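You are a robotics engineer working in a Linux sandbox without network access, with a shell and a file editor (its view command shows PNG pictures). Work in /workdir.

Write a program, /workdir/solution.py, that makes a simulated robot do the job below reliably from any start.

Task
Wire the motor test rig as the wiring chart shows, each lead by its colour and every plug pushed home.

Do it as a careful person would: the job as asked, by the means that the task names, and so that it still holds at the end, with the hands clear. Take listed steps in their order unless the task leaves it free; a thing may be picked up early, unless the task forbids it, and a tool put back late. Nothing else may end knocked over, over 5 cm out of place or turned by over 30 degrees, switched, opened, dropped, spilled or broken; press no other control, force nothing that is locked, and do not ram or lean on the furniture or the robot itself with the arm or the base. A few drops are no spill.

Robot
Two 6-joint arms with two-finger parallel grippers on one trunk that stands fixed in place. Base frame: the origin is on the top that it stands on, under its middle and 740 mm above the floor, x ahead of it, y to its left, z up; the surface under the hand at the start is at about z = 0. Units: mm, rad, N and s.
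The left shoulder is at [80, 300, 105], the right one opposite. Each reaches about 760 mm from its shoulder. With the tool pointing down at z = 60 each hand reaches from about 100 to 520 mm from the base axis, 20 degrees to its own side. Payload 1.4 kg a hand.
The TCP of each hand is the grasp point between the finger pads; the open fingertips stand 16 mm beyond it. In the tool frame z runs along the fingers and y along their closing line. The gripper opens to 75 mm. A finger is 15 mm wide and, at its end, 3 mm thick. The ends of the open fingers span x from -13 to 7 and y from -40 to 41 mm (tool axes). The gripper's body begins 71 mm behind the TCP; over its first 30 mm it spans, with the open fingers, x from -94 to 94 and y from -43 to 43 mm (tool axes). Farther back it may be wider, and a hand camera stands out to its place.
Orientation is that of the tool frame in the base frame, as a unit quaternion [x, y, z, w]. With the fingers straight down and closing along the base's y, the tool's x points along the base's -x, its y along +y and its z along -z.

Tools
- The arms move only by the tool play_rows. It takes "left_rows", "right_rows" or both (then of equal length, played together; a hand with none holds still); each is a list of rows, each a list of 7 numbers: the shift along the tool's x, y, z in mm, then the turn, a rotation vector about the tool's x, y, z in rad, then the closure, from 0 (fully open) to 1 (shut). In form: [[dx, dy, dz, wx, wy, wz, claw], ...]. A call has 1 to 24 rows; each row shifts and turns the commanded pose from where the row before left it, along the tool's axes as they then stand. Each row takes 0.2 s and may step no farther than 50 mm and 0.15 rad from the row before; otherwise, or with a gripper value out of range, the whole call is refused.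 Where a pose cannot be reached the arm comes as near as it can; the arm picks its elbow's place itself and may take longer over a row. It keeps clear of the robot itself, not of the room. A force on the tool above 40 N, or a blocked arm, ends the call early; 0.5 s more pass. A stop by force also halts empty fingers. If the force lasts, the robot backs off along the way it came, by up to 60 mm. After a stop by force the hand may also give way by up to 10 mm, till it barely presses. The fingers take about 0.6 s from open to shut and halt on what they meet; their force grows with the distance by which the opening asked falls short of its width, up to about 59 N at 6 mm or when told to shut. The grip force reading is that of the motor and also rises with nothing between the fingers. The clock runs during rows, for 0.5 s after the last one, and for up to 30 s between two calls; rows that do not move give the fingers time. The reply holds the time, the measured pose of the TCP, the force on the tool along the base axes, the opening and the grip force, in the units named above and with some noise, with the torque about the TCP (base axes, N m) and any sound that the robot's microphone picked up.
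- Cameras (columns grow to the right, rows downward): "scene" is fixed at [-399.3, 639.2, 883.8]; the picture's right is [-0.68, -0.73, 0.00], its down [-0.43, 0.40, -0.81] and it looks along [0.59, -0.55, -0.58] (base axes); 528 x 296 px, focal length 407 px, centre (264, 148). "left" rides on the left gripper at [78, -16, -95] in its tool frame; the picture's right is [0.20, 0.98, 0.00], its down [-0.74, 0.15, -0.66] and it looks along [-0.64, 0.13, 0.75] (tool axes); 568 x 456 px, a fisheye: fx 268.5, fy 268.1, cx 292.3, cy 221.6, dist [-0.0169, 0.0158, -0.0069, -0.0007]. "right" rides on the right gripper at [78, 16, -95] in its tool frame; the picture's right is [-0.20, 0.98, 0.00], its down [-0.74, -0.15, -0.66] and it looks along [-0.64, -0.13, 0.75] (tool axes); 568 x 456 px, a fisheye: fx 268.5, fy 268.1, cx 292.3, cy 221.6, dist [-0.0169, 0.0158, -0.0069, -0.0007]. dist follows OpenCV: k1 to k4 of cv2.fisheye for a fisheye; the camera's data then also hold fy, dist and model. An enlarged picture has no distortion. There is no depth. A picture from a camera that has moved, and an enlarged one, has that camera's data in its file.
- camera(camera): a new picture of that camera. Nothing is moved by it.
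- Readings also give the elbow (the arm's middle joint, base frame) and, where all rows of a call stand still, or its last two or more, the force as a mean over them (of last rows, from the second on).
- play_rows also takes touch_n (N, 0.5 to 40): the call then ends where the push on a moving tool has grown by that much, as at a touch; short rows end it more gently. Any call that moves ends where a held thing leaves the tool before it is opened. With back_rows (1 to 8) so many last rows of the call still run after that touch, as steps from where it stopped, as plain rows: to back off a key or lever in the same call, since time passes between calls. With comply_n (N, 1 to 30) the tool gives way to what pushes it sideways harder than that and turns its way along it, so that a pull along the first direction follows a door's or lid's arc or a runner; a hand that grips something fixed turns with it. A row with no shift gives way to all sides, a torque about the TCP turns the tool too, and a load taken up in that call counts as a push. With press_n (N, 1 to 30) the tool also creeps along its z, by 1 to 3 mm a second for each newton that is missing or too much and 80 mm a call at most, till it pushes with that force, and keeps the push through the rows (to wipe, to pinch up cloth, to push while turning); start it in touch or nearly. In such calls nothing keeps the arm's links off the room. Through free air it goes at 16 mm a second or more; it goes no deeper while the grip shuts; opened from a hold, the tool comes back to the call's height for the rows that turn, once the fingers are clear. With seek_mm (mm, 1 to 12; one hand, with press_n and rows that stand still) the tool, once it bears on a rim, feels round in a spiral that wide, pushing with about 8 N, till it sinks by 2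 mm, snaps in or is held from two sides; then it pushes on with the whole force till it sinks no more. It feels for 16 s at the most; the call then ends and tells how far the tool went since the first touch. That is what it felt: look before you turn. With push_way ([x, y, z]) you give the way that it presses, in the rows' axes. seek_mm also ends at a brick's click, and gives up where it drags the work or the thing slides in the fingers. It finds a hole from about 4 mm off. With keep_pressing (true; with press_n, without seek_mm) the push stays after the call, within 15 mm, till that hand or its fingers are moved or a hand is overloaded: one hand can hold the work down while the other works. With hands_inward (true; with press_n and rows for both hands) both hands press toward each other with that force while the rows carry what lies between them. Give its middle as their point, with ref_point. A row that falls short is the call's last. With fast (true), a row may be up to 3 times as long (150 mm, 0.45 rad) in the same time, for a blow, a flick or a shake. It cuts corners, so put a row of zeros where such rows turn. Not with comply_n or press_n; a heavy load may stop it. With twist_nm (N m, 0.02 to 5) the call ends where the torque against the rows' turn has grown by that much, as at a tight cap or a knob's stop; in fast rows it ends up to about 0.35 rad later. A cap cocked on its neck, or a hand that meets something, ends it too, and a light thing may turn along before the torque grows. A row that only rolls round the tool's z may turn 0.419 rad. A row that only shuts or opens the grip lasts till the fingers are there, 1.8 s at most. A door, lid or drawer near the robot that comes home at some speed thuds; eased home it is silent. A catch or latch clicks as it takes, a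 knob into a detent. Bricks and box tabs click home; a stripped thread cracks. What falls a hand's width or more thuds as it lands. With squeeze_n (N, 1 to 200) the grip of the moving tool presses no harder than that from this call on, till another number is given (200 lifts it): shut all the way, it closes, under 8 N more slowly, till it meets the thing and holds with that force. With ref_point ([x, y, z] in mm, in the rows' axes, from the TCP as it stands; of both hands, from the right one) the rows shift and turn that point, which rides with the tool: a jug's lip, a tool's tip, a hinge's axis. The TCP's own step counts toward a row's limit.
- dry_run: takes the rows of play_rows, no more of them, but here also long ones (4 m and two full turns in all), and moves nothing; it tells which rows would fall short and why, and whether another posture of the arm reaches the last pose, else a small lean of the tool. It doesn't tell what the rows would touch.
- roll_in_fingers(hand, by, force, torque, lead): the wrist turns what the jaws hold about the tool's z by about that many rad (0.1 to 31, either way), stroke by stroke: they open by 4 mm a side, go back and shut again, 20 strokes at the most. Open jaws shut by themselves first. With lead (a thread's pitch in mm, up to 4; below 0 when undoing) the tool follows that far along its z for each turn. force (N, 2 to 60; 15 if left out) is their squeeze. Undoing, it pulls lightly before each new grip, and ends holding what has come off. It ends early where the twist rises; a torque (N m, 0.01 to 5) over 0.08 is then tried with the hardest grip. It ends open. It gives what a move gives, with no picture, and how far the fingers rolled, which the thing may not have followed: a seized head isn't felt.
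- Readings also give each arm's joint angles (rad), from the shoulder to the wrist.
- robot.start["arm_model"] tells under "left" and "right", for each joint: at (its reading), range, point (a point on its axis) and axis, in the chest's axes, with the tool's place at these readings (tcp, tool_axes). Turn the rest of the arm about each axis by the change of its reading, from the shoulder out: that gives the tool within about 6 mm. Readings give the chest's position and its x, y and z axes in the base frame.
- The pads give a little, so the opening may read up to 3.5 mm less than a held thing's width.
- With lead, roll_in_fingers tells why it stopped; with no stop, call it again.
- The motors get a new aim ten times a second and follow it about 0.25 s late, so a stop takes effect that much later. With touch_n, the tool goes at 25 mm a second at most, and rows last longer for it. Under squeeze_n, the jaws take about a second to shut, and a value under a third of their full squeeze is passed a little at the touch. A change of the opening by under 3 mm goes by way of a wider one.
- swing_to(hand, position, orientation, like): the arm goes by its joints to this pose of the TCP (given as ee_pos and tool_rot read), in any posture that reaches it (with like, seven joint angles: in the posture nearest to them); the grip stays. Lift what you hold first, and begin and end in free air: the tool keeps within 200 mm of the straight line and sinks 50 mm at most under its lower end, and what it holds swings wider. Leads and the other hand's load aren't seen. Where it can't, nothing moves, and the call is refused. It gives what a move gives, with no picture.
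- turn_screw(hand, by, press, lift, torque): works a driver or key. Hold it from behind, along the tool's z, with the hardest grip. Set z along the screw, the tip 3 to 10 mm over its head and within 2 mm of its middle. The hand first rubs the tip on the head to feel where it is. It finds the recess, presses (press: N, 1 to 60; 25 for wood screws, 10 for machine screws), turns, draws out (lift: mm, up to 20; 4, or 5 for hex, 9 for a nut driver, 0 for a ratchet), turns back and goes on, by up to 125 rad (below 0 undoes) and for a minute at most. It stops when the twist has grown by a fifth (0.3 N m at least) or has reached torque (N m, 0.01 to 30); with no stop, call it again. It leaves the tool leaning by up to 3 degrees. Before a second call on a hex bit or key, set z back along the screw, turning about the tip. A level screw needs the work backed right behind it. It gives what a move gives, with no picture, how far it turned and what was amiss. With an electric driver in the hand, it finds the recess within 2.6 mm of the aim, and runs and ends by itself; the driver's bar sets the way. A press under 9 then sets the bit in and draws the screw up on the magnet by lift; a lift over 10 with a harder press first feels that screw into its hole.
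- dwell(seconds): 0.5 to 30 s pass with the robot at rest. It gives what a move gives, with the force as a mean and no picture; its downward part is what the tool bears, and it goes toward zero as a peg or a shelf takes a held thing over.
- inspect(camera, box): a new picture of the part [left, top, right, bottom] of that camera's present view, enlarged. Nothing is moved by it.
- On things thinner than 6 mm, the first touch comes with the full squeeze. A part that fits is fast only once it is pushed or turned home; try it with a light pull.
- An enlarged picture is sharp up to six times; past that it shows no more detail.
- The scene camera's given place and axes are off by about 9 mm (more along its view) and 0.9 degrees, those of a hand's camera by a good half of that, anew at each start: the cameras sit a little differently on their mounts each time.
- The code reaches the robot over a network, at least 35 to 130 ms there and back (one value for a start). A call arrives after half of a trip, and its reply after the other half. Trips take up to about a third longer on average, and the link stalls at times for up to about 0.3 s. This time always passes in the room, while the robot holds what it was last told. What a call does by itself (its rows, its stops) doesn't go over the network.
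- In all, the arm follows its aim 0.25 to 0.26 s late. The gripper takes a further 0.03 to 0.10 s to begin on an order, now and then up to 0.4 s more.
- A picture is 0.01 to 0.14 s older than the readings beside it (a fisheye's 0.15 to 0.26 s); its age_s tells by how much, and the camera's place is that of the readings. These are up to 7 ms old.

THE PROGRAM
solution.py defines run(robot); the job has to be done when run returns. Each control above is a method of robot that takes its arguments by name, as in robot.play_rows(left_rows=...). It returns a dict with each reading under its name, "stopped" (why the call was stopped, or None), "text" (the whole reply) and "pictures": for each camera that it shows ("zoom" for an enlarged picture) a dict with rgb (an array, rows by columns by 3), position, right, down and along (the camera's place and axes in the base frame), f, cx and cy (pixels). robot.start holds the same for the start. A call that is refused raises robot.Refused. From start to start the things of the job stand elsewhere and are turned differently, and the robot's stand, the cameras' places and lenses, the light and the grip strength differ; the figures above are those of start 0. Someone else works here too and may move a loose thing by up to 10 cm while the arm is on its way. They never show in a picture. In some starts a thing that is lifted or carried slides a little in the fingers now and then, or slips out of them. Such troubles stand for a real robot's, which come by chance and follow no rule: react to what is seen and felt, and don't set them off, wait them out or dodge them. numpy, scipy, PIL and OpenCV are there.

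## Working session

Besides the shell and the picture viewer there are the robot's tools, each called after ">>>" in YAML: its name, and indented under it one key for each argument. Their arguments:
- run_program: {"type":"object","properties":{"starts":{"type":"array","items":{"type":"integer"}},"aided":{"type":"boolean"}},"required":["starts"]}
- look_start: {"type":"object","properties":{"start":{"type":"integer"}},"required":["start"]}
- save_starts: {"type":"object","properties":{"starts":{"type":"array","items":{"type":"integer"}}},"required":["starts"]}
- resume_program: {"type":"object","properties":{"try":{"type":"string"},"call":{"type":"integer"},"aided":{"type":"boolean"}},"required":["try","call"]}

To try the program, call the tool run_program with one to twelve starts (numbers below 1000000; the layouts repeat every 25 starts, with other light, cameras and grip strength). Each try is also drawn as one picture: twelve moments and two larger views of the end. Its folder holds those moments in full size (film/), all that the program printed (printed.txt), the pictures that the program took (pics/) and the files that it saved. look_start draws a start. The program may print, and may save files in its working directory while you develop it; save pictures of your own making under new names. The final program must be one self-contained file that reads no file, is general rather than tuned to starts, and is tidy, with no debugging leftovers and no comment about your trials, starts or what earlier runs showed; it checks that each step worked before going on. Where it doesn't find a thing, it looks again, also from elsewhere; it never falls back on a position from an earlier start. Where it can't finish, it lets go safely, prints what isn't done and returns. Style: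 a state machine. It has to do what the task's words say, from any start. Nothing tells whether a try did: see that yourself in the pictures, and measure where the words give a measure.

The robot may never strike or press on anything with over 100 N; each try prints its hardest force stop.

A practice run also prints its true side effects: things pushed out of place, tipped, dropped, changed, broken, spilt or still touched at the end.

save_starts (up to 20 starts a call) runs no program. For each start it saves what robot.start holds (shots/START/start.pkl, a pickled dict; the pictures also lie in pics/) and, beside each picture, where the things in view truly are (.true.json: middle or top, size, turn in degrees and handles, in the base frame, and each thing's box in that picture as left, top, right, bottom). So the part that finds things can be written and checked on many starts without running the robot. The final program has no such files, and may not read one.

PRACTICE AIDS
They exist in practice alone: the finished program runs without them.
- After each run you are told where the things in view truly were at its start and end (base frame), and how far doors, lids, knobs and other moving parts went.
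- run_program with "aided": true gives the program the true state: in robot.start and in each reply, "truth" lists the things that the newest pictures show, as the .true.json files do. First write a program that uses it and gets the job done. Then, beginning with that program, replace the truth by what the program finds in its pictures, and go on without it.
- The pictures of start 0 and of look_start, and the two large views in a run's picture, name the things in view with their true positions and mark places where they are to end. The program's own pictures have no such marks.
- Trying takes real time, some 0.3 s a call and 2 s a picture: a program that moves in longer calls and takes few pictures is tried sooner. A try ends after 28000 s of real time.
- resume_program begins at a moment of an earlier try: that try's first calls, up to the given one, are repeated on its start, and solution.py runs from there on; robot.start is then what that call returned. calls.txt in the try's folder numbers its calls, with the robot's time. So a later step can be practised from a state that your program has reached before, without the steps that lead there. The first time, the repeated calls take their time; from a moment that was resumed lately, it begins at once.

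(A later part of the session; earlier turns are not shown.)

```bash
                                      [1.2 * slack, 0.6, 0.8 * slack, 0.02, 0.05 * slack, 0.02])
        note(self, "in hand", (self.held.inv() * held).minus(Pose()) * (1, 1, 1, 57, 57, 57), round(share, 2), count, self.arm.width)  # dev
        if share < 0.5 or count < 12:
            return False
        self.held = held
        return True

    def see_seated(self, jack):
        """Looks at a jack from above.  Gives the pose of the plug in it, or None."""
        self.arm.move(hand_pose(jack_point(jack) + (-30, 0, 80), 0, 6))
        view = self.look(jack_point(jack) - 18 * X, 70)[-1]
        plug, share, count = fit_plug([(view, view.camera)], LEAD_OF[jack], seated_pose(jack).shifted(-1.5 * X), [3, 0.5, 0.5, 0.3, 0.03, 0.03])
        note(self, "seated", jack, plug.minus(seated_pose(jack)) * (1, 1, 1, 57, 57, 57), round(share, 2), count, view.fitting)  # dev
        return plug if share > 0.25 else None

    # ------------------------------------------------------------ states

    def survey(self):
        """A hand finds the rig and learns its own errors."""
        self.employ(None)
        arm = self.arm = self.lost[-1]
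        self.tries[arm.hand] += 1
        if self.tries[arm.hand] > 6:
            print(f"The {arm.hand} hand cannot find the rig.")
            return None
        arm.model = HandModel(arm.model.chain, arm.model.nominal_seat)
        arm.open_to(FULL_OPENING)
        arm.steer(base_pose(arm, FIRST_LOOKS[(self.tries[arm.hand] - 1) % len(FIRST_LOOKS)]))
        views = arm.look(afresh=True)
        if views[0].fitting < 80:
            return self.survey
        for place in FURTHER_LOOKS + [((245, y - 15 * self.tries[arm.hand], 85), 0, 12) for y in (200, 170)]:
            arm.steer(base_pose(arm, place))
            views += self.look()
        if arm.table is not None and arm.find_fingertips(views[-2:]):
            self.lost.remove(arm)
        note(self, arm.hand, [v.fitting for v in views], arm.model.state[:3], arm.model.state[12:15])  # dev
        return self.survey if self.lost else self.overview

    def overview(self):
        """Looks at a stretch of the table from three places."""
        middle, shift = self.stretches[0], (self.tries["search"] % 3) * np.array([-18, 0, -12])
        places = [hand_pose(shift + p + middle * Y, 0, pitch) for p, pitch in OVERVIEW]
        base_y = self.arms[0].model.reading_for(places[0])[0].p[1]
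        self.employ(max(self.arms, key=lambda arm: arm.side * base_y + 70 * (arm is self.arm)))
        self.rise()
        self.arm.open_to(0)
        views = []
        for place in places:
            self.arm.move(place)
            views += self.look()
        note(self, "over", middle, [view.fitting for view in views])  # dev
        if min(view.fitting for view in views) < 45:
            self.lost.append(self.arm)
            return self.survey
        scene = Scene(views, (-345, middle - 300, 2), (3, middle + 300, 95))
        self.scenes.append(scene)
        self.note_leads(scene)
        del self.stretches[0]
        return self.overview if self.stretches else self.choose

    def choose(self):
        """Picks the next plug, where it is to go, and the hand."""
        options = [(self.drawback(jack, plug) + 2 * (plug.scene not in self.scenes) + abs(plug.middle[1] - self.arm.tool.p[1]) / 250, jack, plug)
                   for colour in WIRING for jack, plug in self.ends(colour) if plug and self.tries[colour] < TRIES_PER_LEAD]
        if self.tangle():
            options += [(self.free_spots(plug)[0][0], None, plug) for plug in self.all_loose if self.tries[plug.colour] < 3
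                        and any(plug.colour in pair and all(sums) for pair, sums in self.sums.items())]
        note(self, "options", [(j and j[:1] + j[-2:], p.colour[:3], p.pose.p[:2].round(), round(float(c), 1)) for c, j, p in sorted(options, key=lambda o: o[0])[:6]])  # dev
        best = None
        for cost, jack, plug in sorted(options, key=lambda option: option[0]):
            if best and cost >= best[0]:
                break
            blockers = [other for other in self.all_loose if jack and other is not plug and blocks(jack, other.middle)]
            if blockers and self.tries[blockers[0].colour] < TRIES_PER_LEAD:
                jack, plug = None, blockers[0]
            for arm in self.arms:
                if way := way_to_grasp(arm, plug, jack, self.seated, plug.scene):
                    total = cost + min(way.cost, 8 + 0.2 * way.cost) + 1.0 * (arm is not self.arm)
                    note(self, "  way", plug.colour, jack, arm.hand, round(way.cost, 1), way.on_body, way.to_plug_in, round(total, 1))  # dev
                    if not best or total < best[0]:
                        best = total, arm, jack, plug, way
        if not best:
            return self.search if len(self.seated) < len(JACKS) else self.inspect
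        _, arm, self.jack, self.plug, self.way = best
        if self.plug.scene not in self.scenes or abs(self.plug.middle[1] - self.plug.scene.middle) > HALF_STRETCH:
            self.look_next_at(self.plug.middle[1])
            return self.overview
        self.employ(arm)
        self.tries.update([self.plug.colour, self.jack_for(self.plug)])
        return self.approach

    def look_next_at(self, y):
        """Sets the stretch that takes in the most loose plugs around this place."""
        near = [y] + [plug.middle[1] for plug in self.all_loose if abs(plug.middle[1] - y) < 250]
        self.stretches = [np.clip(np.clip((min(near) + max(near)) / 2, y - 120, y + 120), -620, -60)]

    def search(self):
        """Looks over the whole table again, each time from other places."""
        self.tries["search"] += 1
        if self.tries["search"] > 4:
            return self.inspect
        self.scenes = []
        self.stretches = [y + 45 * (self.tries["search"] % 3 - 1) for y in STRETCHES]
        return self.overview

    def approach(self):
        """Looks at the plug from close by and settles the grasp."""
        arm, plug = self.arm, self.plug
        self.rise()
        arm.open_to(0)
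        tool = self.way.tool
        above = hand_pose(tool.p + (0, 0, 95 - tool.p[2]), np.degrees(np.arctan2(-tool.R[0, 1], tool.R[1, 1])), 8)
        arm.move(above)
        steep = self.look()[0]
        arm.move(tool.shifted((0, 0, max(30, 82 - tool.p[2]))))
        view = self.look(plug.pose(-22 * X), 100)[-1]
        pose, share = settle(plug.scene.views + [steep, view], plug.colour, plug.pose)
        there = likeness([steep, view], plug.colour, pose(-plug.shape.body / 2 * X)[None], pose.R.T[:1])[0]
        note(self, "hover", pose.p, round(np.degrees(pose.heading)), round(np.degrees(pose.slope)), round(share, 2), round(there, 2), steep.fitting, view.fitting, (plug.pose.inv() * pose).p)  # dev
        if there < 0.3:
            return self.look_again
        near = Scene(plug.scene.views + [steep, view], np.r_[plug.middle[:2] - 85, 2], np.r_[np.minimum(plug.middle[:2] + 85, (3, 200)), 95])
        close = Plug(plug.colour, pose, near)
        self.way = way_to_grasp(arm, close, self.jack, self.seated, near)
        if not self.way:
            return self.look_again
        note(self, "way", round(self.way.cost, 1), self.way.on_body, self.way.to_plug_in, (pose.inv() * self.way.tool)(FINGERTIP * (1, 0, 1)))  # dev
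        plug.pose, self.others = pose, surroundings(close, near, self.seated)
        return self.grasp

    def grasp(self):
        """Comes down with shut fingers, parts what hangs in the way, and takes the plug."""
        arm, plug, tool = self.arm, self.plug, self.way.tool
        over, step = tool.shifted((plug.shape.half + 8) * Z), way_past(tool, self.others)
        note(self, "past", step, "out", way_out(plug, tool, self.others))  # dev
        if not arm.correct(tool.shifted(step + max(30, 70 - tool.p[2]) * Z), over.shifted(step), over):
            return self.let_go
        arm.open_to(OPENING)
        arm.correct(over, over)
        arm.correct(tool.shifted(2 * Z), step=5)
        view = self.look(plug.pose(-15 * X), 60)[-1]
        flat = plug.pose.p[2] == plug.shape.half or abs(plug.pose.slope) < 0.01
        seen, share, count = fit_plug([(view, view.camera)], plug.colour, plug.pose, [3, 3, 0.3 if flat else 1, 0.01, 0.02, 0.15])
        note(self, "low", (plug.pose.inv() * seen).p, round(share, 2), count, view.fitting, "err", (seen * plug.pose.inv() * tool).minus(arm.tool)[:3])  # dev
        if share > 0.5 and count > 20 and self.way.on_body:
            tool, plug.pose = seen * plug.pose.inv() * tool, seen
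        for _ in range(3):
            arm.correct(tool, step=5)
            if (np.abs(tool.minus(arm.tool)[:3]) < (1.5, 2, 1.5)).all():
                break
        arm.grip(0)
        note(self, "shut err", tool.minus(arm.tool)[:3], arm.width)  # dev
        if not self.holding:
            return self.let_go
        self.held = arm.tool.inv() * plug.pose
        self.held = between_fingers(self.held) if self.way.on_body else self.held
        self.taken_at, self.pecks = arm.tool * self.held, 0
        return self.lift

    def lift(self):
        """Draws the plug out from under what lies over it, and raises it above the cables."""
        here, arm = self.taken_at, self.arm
        back = here.shifted(2 * Z - way_out(self.plug, arm.tool, self.others) * turn(here.heading * Z) @ X)
        if clearance(back * self.held.inv(), self.seated) < 2:
            back = here
        high = back.shifted((min(0, -45 - back.p[0]), 0, max(15, 72 - back.p[2])))
        if not self.bring(back, high):
            return self.put_back
        self.roll = way_in(arm, self.held, self.jack, self.seated) if self.way.to_plug_in else None
        return self.set_down if self.roll is None else self.carry

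    def carry(self):
        staged = staged_pose(self.jack, self.roll)
        return self.check_grip if self.bring(staged.shifted(14 * Z), staged) else self.put_back

    def check_grip(self):
        """Sees how the plug sits in the fingers."""
        view = self.look((self.arm.tool * self.held)(-20 * X), 60)[-1]
        if not self.fit_held(view, 1) and not self.fit_held(view, 4):
            return self.set_down
        self.roll = way_in(self.arm, self.held, self.jack, self.seated)
        return self.set_down if self.roll is None else self.line_up

    def line_up(self):
        """Brings the pin before the hole, by sight."""
        arm, pin = self.arm, self.plug.shape.pin
        ready = seated_pose(self.jack, self.roll).shifted((-pin - 4, *PECKS[self.pecks]))
        if not self.bring(ready.shifted((-14, 0, 14)), ready.shifted(-4 * X)):
            return self.put_back
        miss = np.inf
        for _ in range(5):
            if miss > 2:
                self.look(jack_point(self.jack), 110)
            miss = np.linalg.norm((ready(pin * X) - (arm.tool * self.held)(pin * X))[1:])
            note(self, "miss", ready(pin * X) - (arm.tool * self.held)(pin * X), (ready * self.held.inv()).minus(arm.tool)[3:] * 57)  # dev
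            if miss < 0.8:
                break
            arm.correct(ready * self.held.inv())
        return self.push if self.holding else self.let_go

    def push(self):
        """Feeds the pin in and pushes harder by steps till the plug clicks."""
        arm, pin = self.arm, self.plug.shape.pin
        home = seated_pose(self.jack, self.roll).shifted((0, *PECKS[self.pecks])) * self.held.inv()
        arm.clicked = False
        arm.correct(home.shifted((3 - pin) * X), step=4)
        for force in (2, 4, 7, 10, 13, 16, 19):
            short = max(0, -(arm.tool * self.held).p[0])
            note(self, "push", force, "short", round(short, 1), home.minus(arm.tool) * (1, 1, 1, 57, 57, 57), arm.reading("contact_force"), arm.clicked)  # dev
            if force >= 10 and short > pin - 2 and not arm.clicked:
                break
            goal, last = home.shifted(min(0, 2 - short) * X), arm.clicked or force == 16 and short > 6
            if not arm.bear(goal, force * X, (goal * self.held)(pin * X)) or last or arm.clicked and force >= 16:
                break
        note(self, "pushed", home.minus(arm.tool) * (1, 1, 1, 57, 57, 57), arm.reading("contact_force"), arm.clicked)  # dev
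        if arm.clicked:
            arm.bear(home, 1.0 * X, jack_point(self.jack))
            return self.release
        self.pecks += 1
        out = seated_pose(self.jack, self.roll).shifted(-(pin + 12) * X)
        if not self.bring(out, staged_pose(self.jack, self.roll)):
            return self.let_go
        return self.check_grip if self.pecks < len(PECKS) else self.set_down

    def release(self):
        """Lets go of the seated plug and sees that it stays."""
        self.arm.grip(OPENING)
        self.held = None
        self.loose[self.plug.colour].remove(self.plug)
        self.seated.add(self.jack)
        self.arm.move(self.arm.tool * Pose(-30 * Z), step=SLOW, rest=0)
        if not self.see_seated(self.jack):
            self.seated.remove(self.jack)
        return self.look_again

    def set_down(self):
        """Lays the plug on a free spot, straight and near its jack, to be taken anew."""
        arm, here = self.arm, self.arm.tool * self.held
        level = turn(here.heading * Z).T @ self.taken_at.R if not self.way.on_body else None  # dev
        for cost, spot in self.free_spots(self.plug)[:60]:
            for share in (0, 0.4, 0.7, 1):
                goal = Pose(spot.p, turn(share * here.heading * Z) @ (np.eye(3) if self.way.on_body else turn(-here.heading * Z) @ here.R))
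                tool = goal * self.held.inv()
                tool = tool.shifted((1.5 - tool(FINGERTIP)[2]) * Z) if not self.way.on_body or tool(FINGERTIP)[2] < 1.5 else tool
                if tool(CAMERA_HOUSING)[:, 2].min() > 5 and clearance(tool, self.seated) > 3 and arm.reaches(tool, tool.shifted(60 * Z)):
                    goal = tool * self.held
                    note(self, "spot", round(cost, 1), goal.p, share)  # dev
                    if not self.bring(goal.shifted(65 * Z), goal.shifted(14 * Z)):
                        return self.put_back
                    self.look()
                    arm.correct(tool, step=5)
                    self.plug.pose = goal
                    return self.let_go
        return self.put_back

    def put_back(self):
        """Takes the plug, if it is still held, back to where it lay."""
        if self.holding:
            here = self.arm.tool * self.held
            self.bring(Pose((*self.taken_at.p[:2], max(here.p[2], self.taken_at.p[2] + 2)), self.taken_at.R), self.taken_at.shifted(2 * Z))
        return self.let_go

    def let_go(self):
        self.arm.grip(OPENING)
        self.held = None
        return self.look_again

    def look_again(self):
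        """Whatever was touched may have moved the rest."""
        self.scenes, self.checked = [], set()
        places = [plug.middle[1] for plug in self.all_loose]
        if not places:
            return self.search if len(self.seated) < len(JACKS) else self.inspect
        self.look_next_at(min(places, key=lambda y: abs(y - self.arm.tool.p[1])))
        return self.overview

    def inspect(self):
        """Looks at every plug once more."""
        for jack in sorted(self.seated - self.checked, key=lambda jack: -self.arm.side * jack_point(jack)[1]):
            above = hand_pose(jack_point(jack) + (-30, 0, 80), 0, 6)
            self.employ(max(self.arms, key=lambda arm: (arm.reaches(above), arm is self.arm)))
            self.rise()
            if not self.see_seated(jack):
                self.seated.remove(jack)
                return self.search
            self.checked.add(jack)
        return None

    def finish(self):
        """Leaves the hands empty and clear, and tells what is not done."""
        if self.held:
            self.put_back()
            self.let_go()
        self.employ(None)
        for jack, colour in LEAD_OF.items():
            if jack not in self.seated:
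                print(f"Not done: the {colour} lead is not in {jack}.")


def run(robot):
    Job(robot).run()
EOF
python3 - <<'EOF'
c=open('/workdir/src/c_plug.py').read()
c=c.replace("        self.views, self.clouds = views, {}\n","        self.views, self.clouds, self.middle = views, {}, (low[1] + high[1]) / 2\n")
open('/workdir/src/c_plug.py','w').write(c)
g=open('/workdir/src/g_job.py').read()
g=g.replace("        level = turn(here.heading * Z).T @ self.taken_at.R if not self.way.on_body else None  # dev\n","")
g=g.replace('''MOST_STEPS = 150  # dev
MOST_STEPS = globals().get("MOST_STEPS", 500)
''','''MOST_STEPS = 600
MOST_STEPS = 230  # dev
''')
open('/workdir/src/g_job.py','w').write(g)
EOF
./build.sh; cat > tmp/m.py <<'EOF'
# offline: choose on recorded overviews
exec(open('/workdir/tmp/lib.py').read())
exec(open('/workdir/src/f_plan.py').read()); exec(open('/workdir/src/g_job.py').read())
def note(job,*a):
    if a[0]!='seen': print('   ',*a)
class Rb: pass
for run in sys.argv[1:]:
    st,C=calls(run); rb=Rb(); st['pictures']={h:dict(p,rgb=p['rgb']) for h,p in st['pictures'].items()}; rb.start=st
    J=Job(rb); L=looks(run)
    for arm in J.arms: arm.model.state=[l for l in L if l['hand']==arm.hand][-1]['state']; arm.steer=lambda *a,**k:True
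    L=[l for l in L if l['width']<30]; J.arm=J.arms[0]; print(run); t0=time.time()
    groups=((L[:3],-150),(L[3:6],-510),([L[2],L[6],L[7],L[4]],-320)) if run[:3]=='013' else [([l for l in L if abs(l['tool'].p[1]-y)<170],y) for y in (-150,-320,-520)]
    for vs,yc in groups:
        sc=Scene([view_of(l) for l in vs],(-345,yc-300,2),(3,yc+300,95)); J.scenes.append(sc); J.note_leads(sc)
    print({c:len(p) for c,p in J.loose.items()},round(time.time()-t0,1)); t0=time.time()
    print(J.choose().__name__,J.plug.colour,J.jack,round(time.time()-t0,1))
    if J.jack is None: print([(round(c,1),s.p) for c,s in J.free_spots(J.plug)[:3]])
EOF
python3 tmp/m.py 013_start23 013_start20 012_start25 012_start27
```

```text
013_start23
    sums {('orange', 'blue'): [-1, 0]}
    sums {('orange', 'blue'): [0, 1]}
    sums {('orange', 'blue'): [-1, 0]}
{'red': 2, 'black': 2, 'orange': 2, 'yellow': 2, 'blue': 2, 'green': 2} 13.6
    options [('s -', 'bla', array([-100.,   -5.]), 1.8), ('c C', 'gre', array([ -21., -475.]), 2.3), ('m 2', 'gre', array([ -14., -536.]), 4.1), ('c A', 'yel', array([ -70., -575.]), 4.5), ('s +', 'red', array([-145., -144.]), 4.5), ('tUT', 'ora', array([-103., -248.]), 5.5)]
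      way black supply - left 4.7 True True 6.5
      way green controller C left 15.1 False False 13.4
      way green controller C right 0.4 True True 3.8
approach green controller C 5.8
013_start20
{'red': 2, 'black': 1, 'orange': 2, 'yellow': 2, 'blue': 2, 'green': 2} 15.2
    options [('s -', 'bla', array([-67.,  45.]), 1.4), ('s +', 'red', array([-103., -130.]), 2.5), ('c +', 'red', array([-126., -185.]), 3.4), ('c C', 'gre', array([-133., -425.]), 4.3), ('tUT', 'ora', array([ -23., -241.]), 5.0), ('m 2', 'gre', array([-132., -482.]), 6.6)]
      way black supply - left 9.3 True True 10.7
      way black supply - right 9.9 True True 12.3
      way red supply + left 0.2 True True 2.7
      way red supply + right 0.7 True True 4.3
approach red supply + 1.2
012_start25
    sums {('orange', 'blue'): [1, 1]}
    sums {('orange', 'blue'): [1, 1]}
    sums {('orange', 'blue'): [1, 1]}
{'red': 2, 'black': 2, 'orange': 2, 'yellow': 2, 'blue': 2, 'green': 2} 22.9
    options [(None, 'ora', array([ -89., -267.]), 6.1), (None, 'ora', array([-106., -208.]), 13.4), (None, 'blu', array([ -86., -410.]), 13.6), ('s +', 'red', array([ -19., -111.]), 14.3), ('c C', 'gre', array([ -99., -475.]), 15.1), (None, 'blu', array([ -75., -352.]), 15.4)]
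      way orange None left 5.0 True False 11.1
      way orange None right 5.0 True False 12.1
approach orange None 0.7
[(np.float64(6.1), array([-130., -360.,    6.])), (np.float64(7.2), array([-105., -370.,    6.])), (np.float64(8.8), array([-130., -350.,    6.]))]
012_start27
    sums {('orange', 'blue'): [1, 1]}
    sums {('orange', 'blue'): [1, 1]}
{'red': 2, 'black': 1, 'orange': 2, 'yellow': 2, 'blue': 2, 'green': 2} 25.8
    options [(None, 'ora', array([ -94., -295.]), 5.9), (None, 'blu', array([ -17., -365.]), 7.6), ('s -', 'bla', array([-87.,  30.]), 13.5), (None, 'ora', array([ -97., -242.]), 13.9), ('s +', 'red', array([ -34., -144.]), 14.6), ('c C', 'gre', array([ -70., -472.]), 15.4)]
      way orange None left 9.3 False False 15.2
      way orange None right 6.4 True False 13.3
      way blue None left 8.0 False False 15.7
      way blue None right 0.9 True False 9.6
approach blue None 4.6
[(np.float64(7.6), array([-130. , -220. ,    5.5])), (np.float64(11.0), array([-130. , -230. ,    5.5])), (np.float64(11.2), array([-130. , -210. ,    5.5]))]
```

```bash
cd /workdir && ls && wc -l src/*.py dev/*.py && cat build.sh && cat src/a_geom.py src/b_rig.py
```

```text
__pycache__
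build.sh
dev
pics
runs
shots
solution.py
src
start0
tmp
   204 src/a_geom.py
   181 src/b_rig.py
   266 src/c_plug.py
   101 src/d_model.py
   170 src/e_arm.py
   184 src/f_plan.py
   473 src/g_job.py
    89 dev/ba.py
    45 dev/base.py
    32 dev/cam.py
    30 dev/e1.py
    20 dev/e2.py
    28 dev/e3.py
    63 dev/e4.py
    21 dev/e5.py
     9 dev/e6.py
    24 dev/e7.py
    35 dev/kin.py
    16 dev/mont.py
    35 dev/rec.py
   125 dev/rigfit.py
    22 dev/sheet.py
     9 dev/stops.py
  2182 total
#!/bin/bash
# build.sh [final]
cd /workdir
if [ "$1" = final ]; then cat src/[a-g]_*.py | grep -v '# dev$' > solution.py
else cat src/[a-g]_*.py dev/rec.py $1 > solution.py; fi
python3 -m py_compile solution.py
"""Wires the motor test rig: every lead by its colour, every plug pushed home.

All work is done in the rig's own frame (origin on the table under the supply's + jack, x into the
front faces, y to the left, z up).  Each hand camera finds that frame from the jacks, and a Kalman
filter learns from those pictures how the arm's readings differ from where the hand truly is.
"""
import collections
import copy
import functools

import cv2
import numpy as np
from scipy.spatial import cKDTree
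from scipy.spatial.transform import Rotation

HANDS = ("left", "right")
X, Y, Z = np.eye(3)


# ---------------------------------------------------------------- geometry

def turn(v):
    """Rotation matrix of a rotation vector."""
    return cv2.Rodrigues(np.asarray(v, float).reshape(3, 1))[0]


def turn_vector(R):
    return Rotation.from_matrix(R).as_rotvec()


def unit(v):
    v = np.asarray(v, float)
    return v / np.maximum(np.linalg.norm(v, axis=-1, keepdims=True), 1e-9)


def wrap(angle):
    return (angle + np.pi) % (2 * np.pi) - np.pi


class Pose:
    """A rigid placement: axes R (as columns) and origin p."""

    def __init__(self, p=(0, 0, 0), R=None):
        self.p = np.array(p, float)
        self.R = np.eye(3) if R is None else R

    def __mul__(self, other):
        return Pose(self.p + self.R @ other.p, self.R @ other.R)

    def __call__(self, points):
        return np.asarray(points, float) @ self.R.T + self.p

    def inv(self):
        return Pose(-self.p @ self.R, self.R.T)

    def shifted(self, shift):
        return Pose(self.p + shift, self.R)

    def nudged(self, d):
        """Shifted by d[:3] and turned about its own origin by d[3:], both in the outer axes."""
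        return Pose(self.p + d[:3], turn(d[3:]) @ self.R)

    def minus(self, other):
        """The nudge that takes other to this pose."""
        return np.r_[self.p - other.p, turn_vector(self.R @ other.R.T)]

    @property
    def heading(self):
        return np.arctan2(self.R[1, 0], self.R[0, 0])

    @property
    def slope(self):
        return np.arcsin(np.clip(self.R[2, 0], -1, 1))


def pointing(p, direction):
    """A pose with its x along direction and its y level."""
    along = unit(direction)
    across = unit(np.cross(Z, along))
    return Pose(p, np.transpose([along, across, np.cross(along, across)]))


def hand_pose(p, yaw=0.0, pitch=25.0):
    """Tool pose with the fingers down, leaning forward by pitch and heading along yaw (degrees)."""
    return Pose(p, turn(np.radians(yaw) * Z) @ turn(np.radians(180 - pitch) * Y))


def filled(corners, count=7):
    """Points on all the lines between the corners of a convex part."""
    first, second = np.triu_indices(len(corners), 1)
    return np.linspace(corners[first], corners[second], count).reshape(-1, 3)


def jacobian(f, steps):
    """f(0) and its derivative, by differences."""
    at_zero = f(np.zeros(len(steps)))
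    return at_zero, np.array([(f(d) - at_zero) / d.sum() for d in np.diag(steps)]).T


POSE_STEPS = [0.05] * 3 + [2e-4] * 3


class Chain:
    """Kinematics of one arm, in the base frame."""

    def __init__(self, model, chest):
        self.joints = [i for i, (low, high) in enumerate(model["range"]) if high > low]
        self.home = np.array(model["at"], float)[self.joints]
        self.limits = np.array(model["range"], float)[self.joints]
        self.points = np.array(model["point"], float)[self.joints] + chest
        self.axes = unit(np.array(model["axis"], float)[self.joints])
        self.tool = Pose(np.add(model["tcp"], chest), Rotation.from_matrix(np.transpose(model["tool_axes"])).as_matrix())

    def forward(self, q):
        """The tool's pose and its Jacobian."""
        link, axes, points = Pose(), [], []
        for axis, point, angle in zip(self.axes, self.points, q - self.home):
            axes.append(link.R @ axis)
            points.append(link(point))
            R = turn(axis * angle)
            link = link * Pose(point - R @ point, R)
        tool = link * self.tool
        return tool, np.hstack([np.cross(axes, tool.p - np.array(points)), axes]).T

    def inverse(self, goal, q=None, margin=0.0):
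        """Joint angles for a pose, and how far they miss it."""
        q = self.home if q is None else q
        scale = np.array([1, 1, 1, 200, 200, 200.0])
        for _ in range(60):
            tool, J = self.forward(q)
            miss = goal.minus(tool) * scale
            if np.linalg.norm(miss) < 0.02:
                break
            J = J * scale[:, None]
            step = np.linalg.solve(J.T @ J + 25 * np.eye(len(q)), J.T @ miss)
            step *= min(1, 0.3 / max(np.abs(step).max(), 1e-9))
            q = np.clip(q + step, self.limits[:, 0] + margin, self.limits[:, 1] - margin)
        return q, np.linalg.norm(miss)


# ---------------------------------------------------------------- pictures

def sample(image, pixels):
    pixels = np.atleast_2d(pixels).astype(np.float32)
    grid = pixels if pixels.ndim == 3 else pixels[:, None]
    values = cv2.remap(image, grid[..., 0], grid[..., 1], cv2.INTER_LINEAR, borderMode=cv2.BORDER_CONSTANT)
    return values if pixels.ndim == 3 else values[:, 0]


class View:
    """A picture with its lens."""

    def __init__(self, picture):
        self.image = cv2.GaussianBlur(np.asarray(picture["rgb"], np.float32), (0, 0), 0.7)
        self.focal = np.array([picture["f"], picture.get("fy", picture["f"])], float)
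        self.centre = np.array([picture["cx"], picture["cy"]], float) - 0.5
        self.dist = picture.get("dist")
        axes = np.transpose([picture["right"], picture["down"], picture["along"]])
        self.as_read = Pose(picture["position"], Rotation.from_matrix(axes).as_matrix())
        rows, columns = np.indices(self.image.shape[:2])
        clear = np.pad(np.ones(np.subtract(rows.shape, 4), bool), 2)
        if self.dist is not None:
            clear &= np.hypot(columns - self.centre[0], rows - self.centre[1]) < 1.04 * self.focal[0]
        self.clear = clear.astype(np.float32)
        self.camera = None  # its pose in the rig frame
        self.masks = self.hidden = None  # for each lead: 1 where its colour shows, and where something would hide it

    def pixel(self, points):
        """Where points given in the camera's axes show."""
        points = np.asarray(points, float)
        if self.dist is None:
            return points[..., :2] / np.maximum(points[..., 2:], 1e-3) * self.focal + self.centre
        r = np.maximum(np.linalg.norm(points[..., :2], axis=-1), 1e-9)
        angle = np.arctan2(r, points[..., 2])
        bent = angle * np.polyval([*self.dist[::-1], 1], angle ** 2)
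        return points[..., :2] * (bent / r)[..., None] * self.focal + self.centre

    def shows(self, points):
        return (points[..., 2] > 15) & (sample(self.clear, self.pixel(points)) > 0.99)

    def index(self, points):
        """Rows and columns of points of the rig frame.  Those outside the picture fall on its border, which is not clear."""
        pixels = np.rint(self.pixel(self.camera.inv()(points))).astype(int)
        return pixels[..., 1].clip(0, len(self.clear) - 1), pixels[..., 0].clip(0, self.clear.shape[1] - 1)

    def without(self, parts, margin):
        """The same picture with these convex parts (camera axes) and a margin in mm around them left out."""
        hidden = np.zeros(self.clear.shape, np.uint8)
        for part in parts:
            points = filled(part)
            if (points[:, 2] > 5).any():
                pixels = np.clip(self.pixel(points[points[:, 2] > 5]), -5000, 5000)
                cv2.fillConvexPoly(hidden, cv2.convexHull(pixels.round().astype(np.int32)), 1)
        view = copy.copy(self)
        view.clear = self.clear * (cv2.distanceTransform(1 - hidden, cv2.DIST_L2, 3) > margin * self.focal[0] / 120)
        return view

    def across(self, points, normals, tangents):
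        """For points on edges: their pixels, the edges' normals in the picture, and pixels per mm along those."""
        pixels = self.pixel(points)
        along = unit(self.pixel(points + 0.2 * tangents) - pixels)
        normal = np.c_[-along[:, 1], along[:, 0]]
        scale = ((self.pixel(points + 0.2 * normals) - pixels) * normal).sum(1) / 0.2
        return pixels, normal * np.sign(scale)[:, None], np.abs(scale)


# ---------------------------------------------------------------- the rig

JACK_HEIGHT = 46.0
JACKS = {  # distance to the right of the first jack, kind, paint of its box
    "supply +": (0, "red", "black"), "supply -": (40, "black", "black"),
    "tester OUT": (127.5, "slot", "blue"), "controller IN": (218, "slot", "grey"),
    "controller +": (266, "red", "grey"), "controller -": (306, "black", "grey"),
    "controller A": (372, "gold", "grey"), "controller B": (412, "gold", "grey"),
    "controller C": (452, "gold", "grey"),
    "motor 1": (570, "gold", "green"), "motor 2": (610, "gold", "green"), "motor 3": (650, "gold", "green"),
}
BOXES = [(-34, 76, 92.5, "black"), (90.5, 165, 82.5, "blue"), (190, 480, 82.5, "grey"), (540, 680, 82.5, "green")]
BOARD_ENDS = (-46, 693)
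TRAY_EDGE = 84.0
PAINT = {name: np.array(rgb, float) for name, rgb in dict(
    red=(150, 42, 28), black=(48, 45, 45), gold=(180, 145, 70), slot=(190, 185, 178), blue=(45, 68, 135),
    grey=(128, 126, 130), green=(40, 90, 55), hole=(40, 36, 30), board=(85, 58, 38), wood=(140, 108, 72)).items()}


def jack_point(name):
    return np.array([0, -JACKS[name][0], JACK_HEIGHT])


def rig_edges():
    """Points on the edges of the rig's front: place, normal, tangent, paint inside and outside, room, doubt."""
    edges = []

    def add(y, z, ny, nz, inside, outside, room, doubt=0.1, x=0):
        edges.append((x, y, z, 0, ny, nz, 0, -nz, ny, *PAINT[inside], *PAINT[outside], room, doubt))

    def oblong(y, z, half_y, half_z, inside, outside, room, count):
        upright = max(1, round(count * half_z / half_y))
        for side in (-1, 1):
            for t in (np.arange(count) + 0.5) / count * 1.5 - 0.75:
                add(y + t * half_y, z + side * half_z, 0, side, inside, outside, room)
            for t in (np.arange(upright) + 0.5) / upright * 1.5 - 0.75:
                add(y + side * half_y, z + t * half_z, side, 0, inside, outside, room)

    for s, kind, box in JACKS.values():
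        if kind == "slot":
            oblong(-s, JACK_HEIGHT, 10.1, 10.1, "slot", box, 2.5, 7)
            oblong(-s, JACK_HEIGHT, 4.85, 1.9, "hole", "slot", 1.8, 4)
        elif kind != box:
            for a in np.arange(28) * np.pi / 14:
                add(-s + 9.05 * np.cos(a), JACK_HEIGHT + 9.05 * np.sin(a), np.cos(a), np.sin(a), kind, box, 2.5)
        if kind == "black":
            oblong(-s + 0.35, JACK_HEIGHT + 23.2, 3.85, 1.85, "slot", box, 1.8, 4)
    for first, last, _, paint in BOXES:
        for s in np.arange(first + 5, last - 4, 7.0):
            add(-s, 13.5, 0, -1, paint, "board", 2.5, 0.35, x=-0.55)
    for s in np.arange(BOARD_ENDS[0] + 6, BOARD_ENDS[1] - 3, 9.0):
        add(-s, 0.4, 0, -1, "board", "wood", 4, 0.45, x=2.4)
    return np.array(edges)


RIG_EDGES = rig_edges()


def match_rig_edges(view, camera, reach):
    """Looks up to reach mm to either side of each edge point for its change of paint."""
    edges = RIG_EDGES[view.shows(camera.inv()(RIG_EDGES[:, :3]))]
    if not len(edges):
        return None
    pixels, normal, scale = view.across(camera.inv()(edges[:, :3]), edges[:, 3:6] @ camera.R, edges[:, 6:9] @ camera.R)
    inside, outside, room = edges[:, 9:12], edges[:, 12:15], edges[:, 15]
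    side = np.clip(0.6 * room * scale, 1.3, 4.0)[:, None]
    span = np.clip(reach * scale, 1.5, 40)
    steps = np.linspace(-1, 1, int(np.clip(4 * np.percentile(span, 80), 9, 61)) | 1)
    offsets = span[:, None] * steps

    def read(image, extra):
        return sample(image, pixels[:, None] + (offsets + extra)[..., None] * normal[:, None])

    wanted = np.log(inside + 10) - np.log(outside + 10)
    seen = np.log(read(view.image, -side) + 10) - np.log(read(view.image, side) + 10)
    strength = np.linalg.norm(seen, axis=2) / np.linalg.norm(wanted, axis=1)[:, None]
    alike = ((unit(seen) * unit(wanted)[:, None]).sum(2) > 0.8) & (strength > 0.3) & (strength < 2.2)
    alike &= np.minimum(read(view.clear, -side), read(view.clear, side)) > 0.99
    slope = ((read(view.image, -0.8) - read(view.image, 0.8)) * unit(inside - outside)[:, None]).sum(2)
    peak = np.pad((slope[:, 1:-1] >= slope[:, :-2]) & (slope[:, 1:-1] > slope[:, 2:]), ((0, 0), (1, 1)))
    score = np.where(peak & alike, slope * (1 - 0.5 * steps ** 2), 0)
    row, best = np.arange(len(edges)), np.clip(score.argmax(1), 1, len(steps) - 2)
    before, at, after = (slope[row, best + k] for k in (-1, 0, 1))
    between = np.clip(0.5 * (before - after) / np.minimum(before - 2 * at + after, -1e-6), -0.5, 0.5)
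    found = pixels + (offsets[row, best] + between * span * (steps[1] - steps[0]))[:, None] * normal
    good = (score.max(1) > 2) & (scale * room > 0.9)
    return (view, edges[good], found[good], normal[good], scale[good]) if good.any() else None


def fit_rig(views, guess, spread, reaches):
    """The camera's pose in the rig frame: its nudge from the guess, the pictures' weight, and the jack points that fit."""
    nudge, prior = np.zeros(6), np.linalg.inv(spread)
    for reach in reaches:
        matches = [m for m in (match_rig_edges(view, guess.nudged(nudge), reach) for view in views) if m]
        if not matches:
            return nudge, np.zeros((6, 6)), 0
        doubt = np.concatenate([m[1][:, 16] for m in matches])
        scale = np.concatenate([m[4] for m in matches])
        sigma = np.hypot(0.3, doubt * scale)

        def misses(d):
            into_camera = guess.nudged(nudge + d).inv()
            return np.concatenate([((view.pixel(into_camera(edges[:, :3])) - found) * normal).sum(1)
                                   for view, edges, found, normal, _ in matches])

        miss, J = jacobian(misses, POSE_STEPS)
        step = np.zeros(6)
        for slack in np.geomspace(reach, reach / 6, 8):
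            trust = 1 / (1 + (miss + J @ step) ** 2 / ((1.5 * sigma) ** 2 + (0.5 * slack * scale) ** 2)) ** 2
            weights = trust / (2 * sigma) ** 2
            weight = J.T @ (weights[:, None] * J)
            step = np.linalg.solve(weight + prior, -J.T @ (weights * miss) - prior @ nudge)
        nudge = nudge + step
    return nudge, weight, int(((np.abs(miss + J @ step) < 2 * sigma) & (doubt < 0.2)).sum())


def spot_jacks(view, distance):
    """Rays (camera axes) and scores of what looks like each kind of jack on an upright plane ahead."""
    camera = view.as_read
    ys, zs = camera.p[1] + np.arange(480, -480, -1.0), np.arange(150, -50, -1.0)
    plane = np.stack(np.broadcast_arrays(distance, ys[None], zs[:, None]), -1)
    front = np.log(sample(view.image, view.pixel(camera.inv()(plane))) + 20)
    spots = {}
    for kind, box in {(kind, box) for _, kind, box in JACKS.values() if kind != box}:
        score = 0
        for size in (0.85, 1, 1.18):
            v, u = np.abs(np.mgrid[-15:16, -15:16]) / size
            pattern = np.tile(PAINT[box], (31, 31, 1))
            pattern[np.maximum(u, v) < 10 if kind == "slot" else np.hypot(u, v) < 9] = PAINT[kind]
            hole = (u < 4.8) & (v < 1.9) if kind == "slot" else np.hypot(u, v) < 2.2
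            pattern[hole] = PAINT["grey" if kind == "black" else "hole"]
            pattern = np.log(cv2.GaussianBlur(pattern.astype(np.float32), (0, 0), 1.1) + 20)
            score = np.maximum(score, cv2.matchTemplate(front, pattern, cv2.TM_CCOEFF_NORMED))
        rows, columns = np.nonzero((score > 0.6) & (score == cv2.dilate(score, np.ones((15, 15)))))
        best = np.argsort(-score[rows, columns])[:6]
        rows, columns = rows[best], columns[best]
        spots[kind, box] = list(zip(unit(camera.inv()(plane[rows + 15, columns + 15])), score[rows, columns]))
    return spots


def search_rig(view):
    """The camera's pose in the rig frame with nothing known beforehand, or None."""
    read, best_score, best = view.as_read, 0, None
    for distance in (450.0, 530.0, 380.0):
        spots = spot_jacks(view, distance)
        pairs = [(number, jack_point(name), *spot) for number, (name, (_, kind, box)) in enumerate(JACKS.items())
                 for spot in spots.get((kind, box), [])]
        if len(pairs) < 4:
            continue
        numbers, points, rays, scores = map(np.array, zip(*pairs))
        flat = rays @ read.R.T
        flat /= np.hypot(flat[:, 0], flat[:, 2])[:, None]
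        prior = np.diag(1 / np.array([40, 400, 8, 0.07, 0.07, 0.07]) ** 2)
        for i, j in np.ndindex(len(pairs), len(pairs)):
            apart = points[i, 1] - points[j, 1]
            if not 30 < apart < 270 or flat[i, 1] <= flat[j, 1]:
                continue
            a, b = flat[[i, j]] * apart / (flat[i, 1] - flat[j, 1])
            if abs(read.p[0] + a[0] - distance) > 70 or abs(read.p[2] + a[2] - JACK_HEIGHT) > 50 \
                    or abs(a[2] - b[2]) > 0.15 * apart + 2:
                continue
            guess, nudge, chosen = Pose([-a[0], points[i, 1] - a[1], read.p[2]], read.R), np.zeros(6), [i, j]

            def misses(d):
                return (unit(guess.nudged(nudge + d).inv()(points)) - rays) / 0.004

            for limit in (10, 6, 4, 2.5):
                miss, J = jacobian(lambda d: misses(d)[chosen].ravel(), POSE_STEPS)
                nudge = nudge - np.linalg.solve(J.T @ J + prior, J.T @ miss + prior @ nudge)
                off = np.linalg.norm(misses(0), axis=1)
                chosen = [min(np.flatnonzero(numbers == n), key=off.__getitem__) for n in set(numbers[off < limit])]
                if len(chosen) < 2:
                    break
            score = scores[chosen].sum() - 0.05 * nudge @ prior @ nudge
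            if len(chosen) >= 4 and score > best_score:
                best_score, best = score, guess.nudged(nudge)
        if best:
            return best
    return None
```

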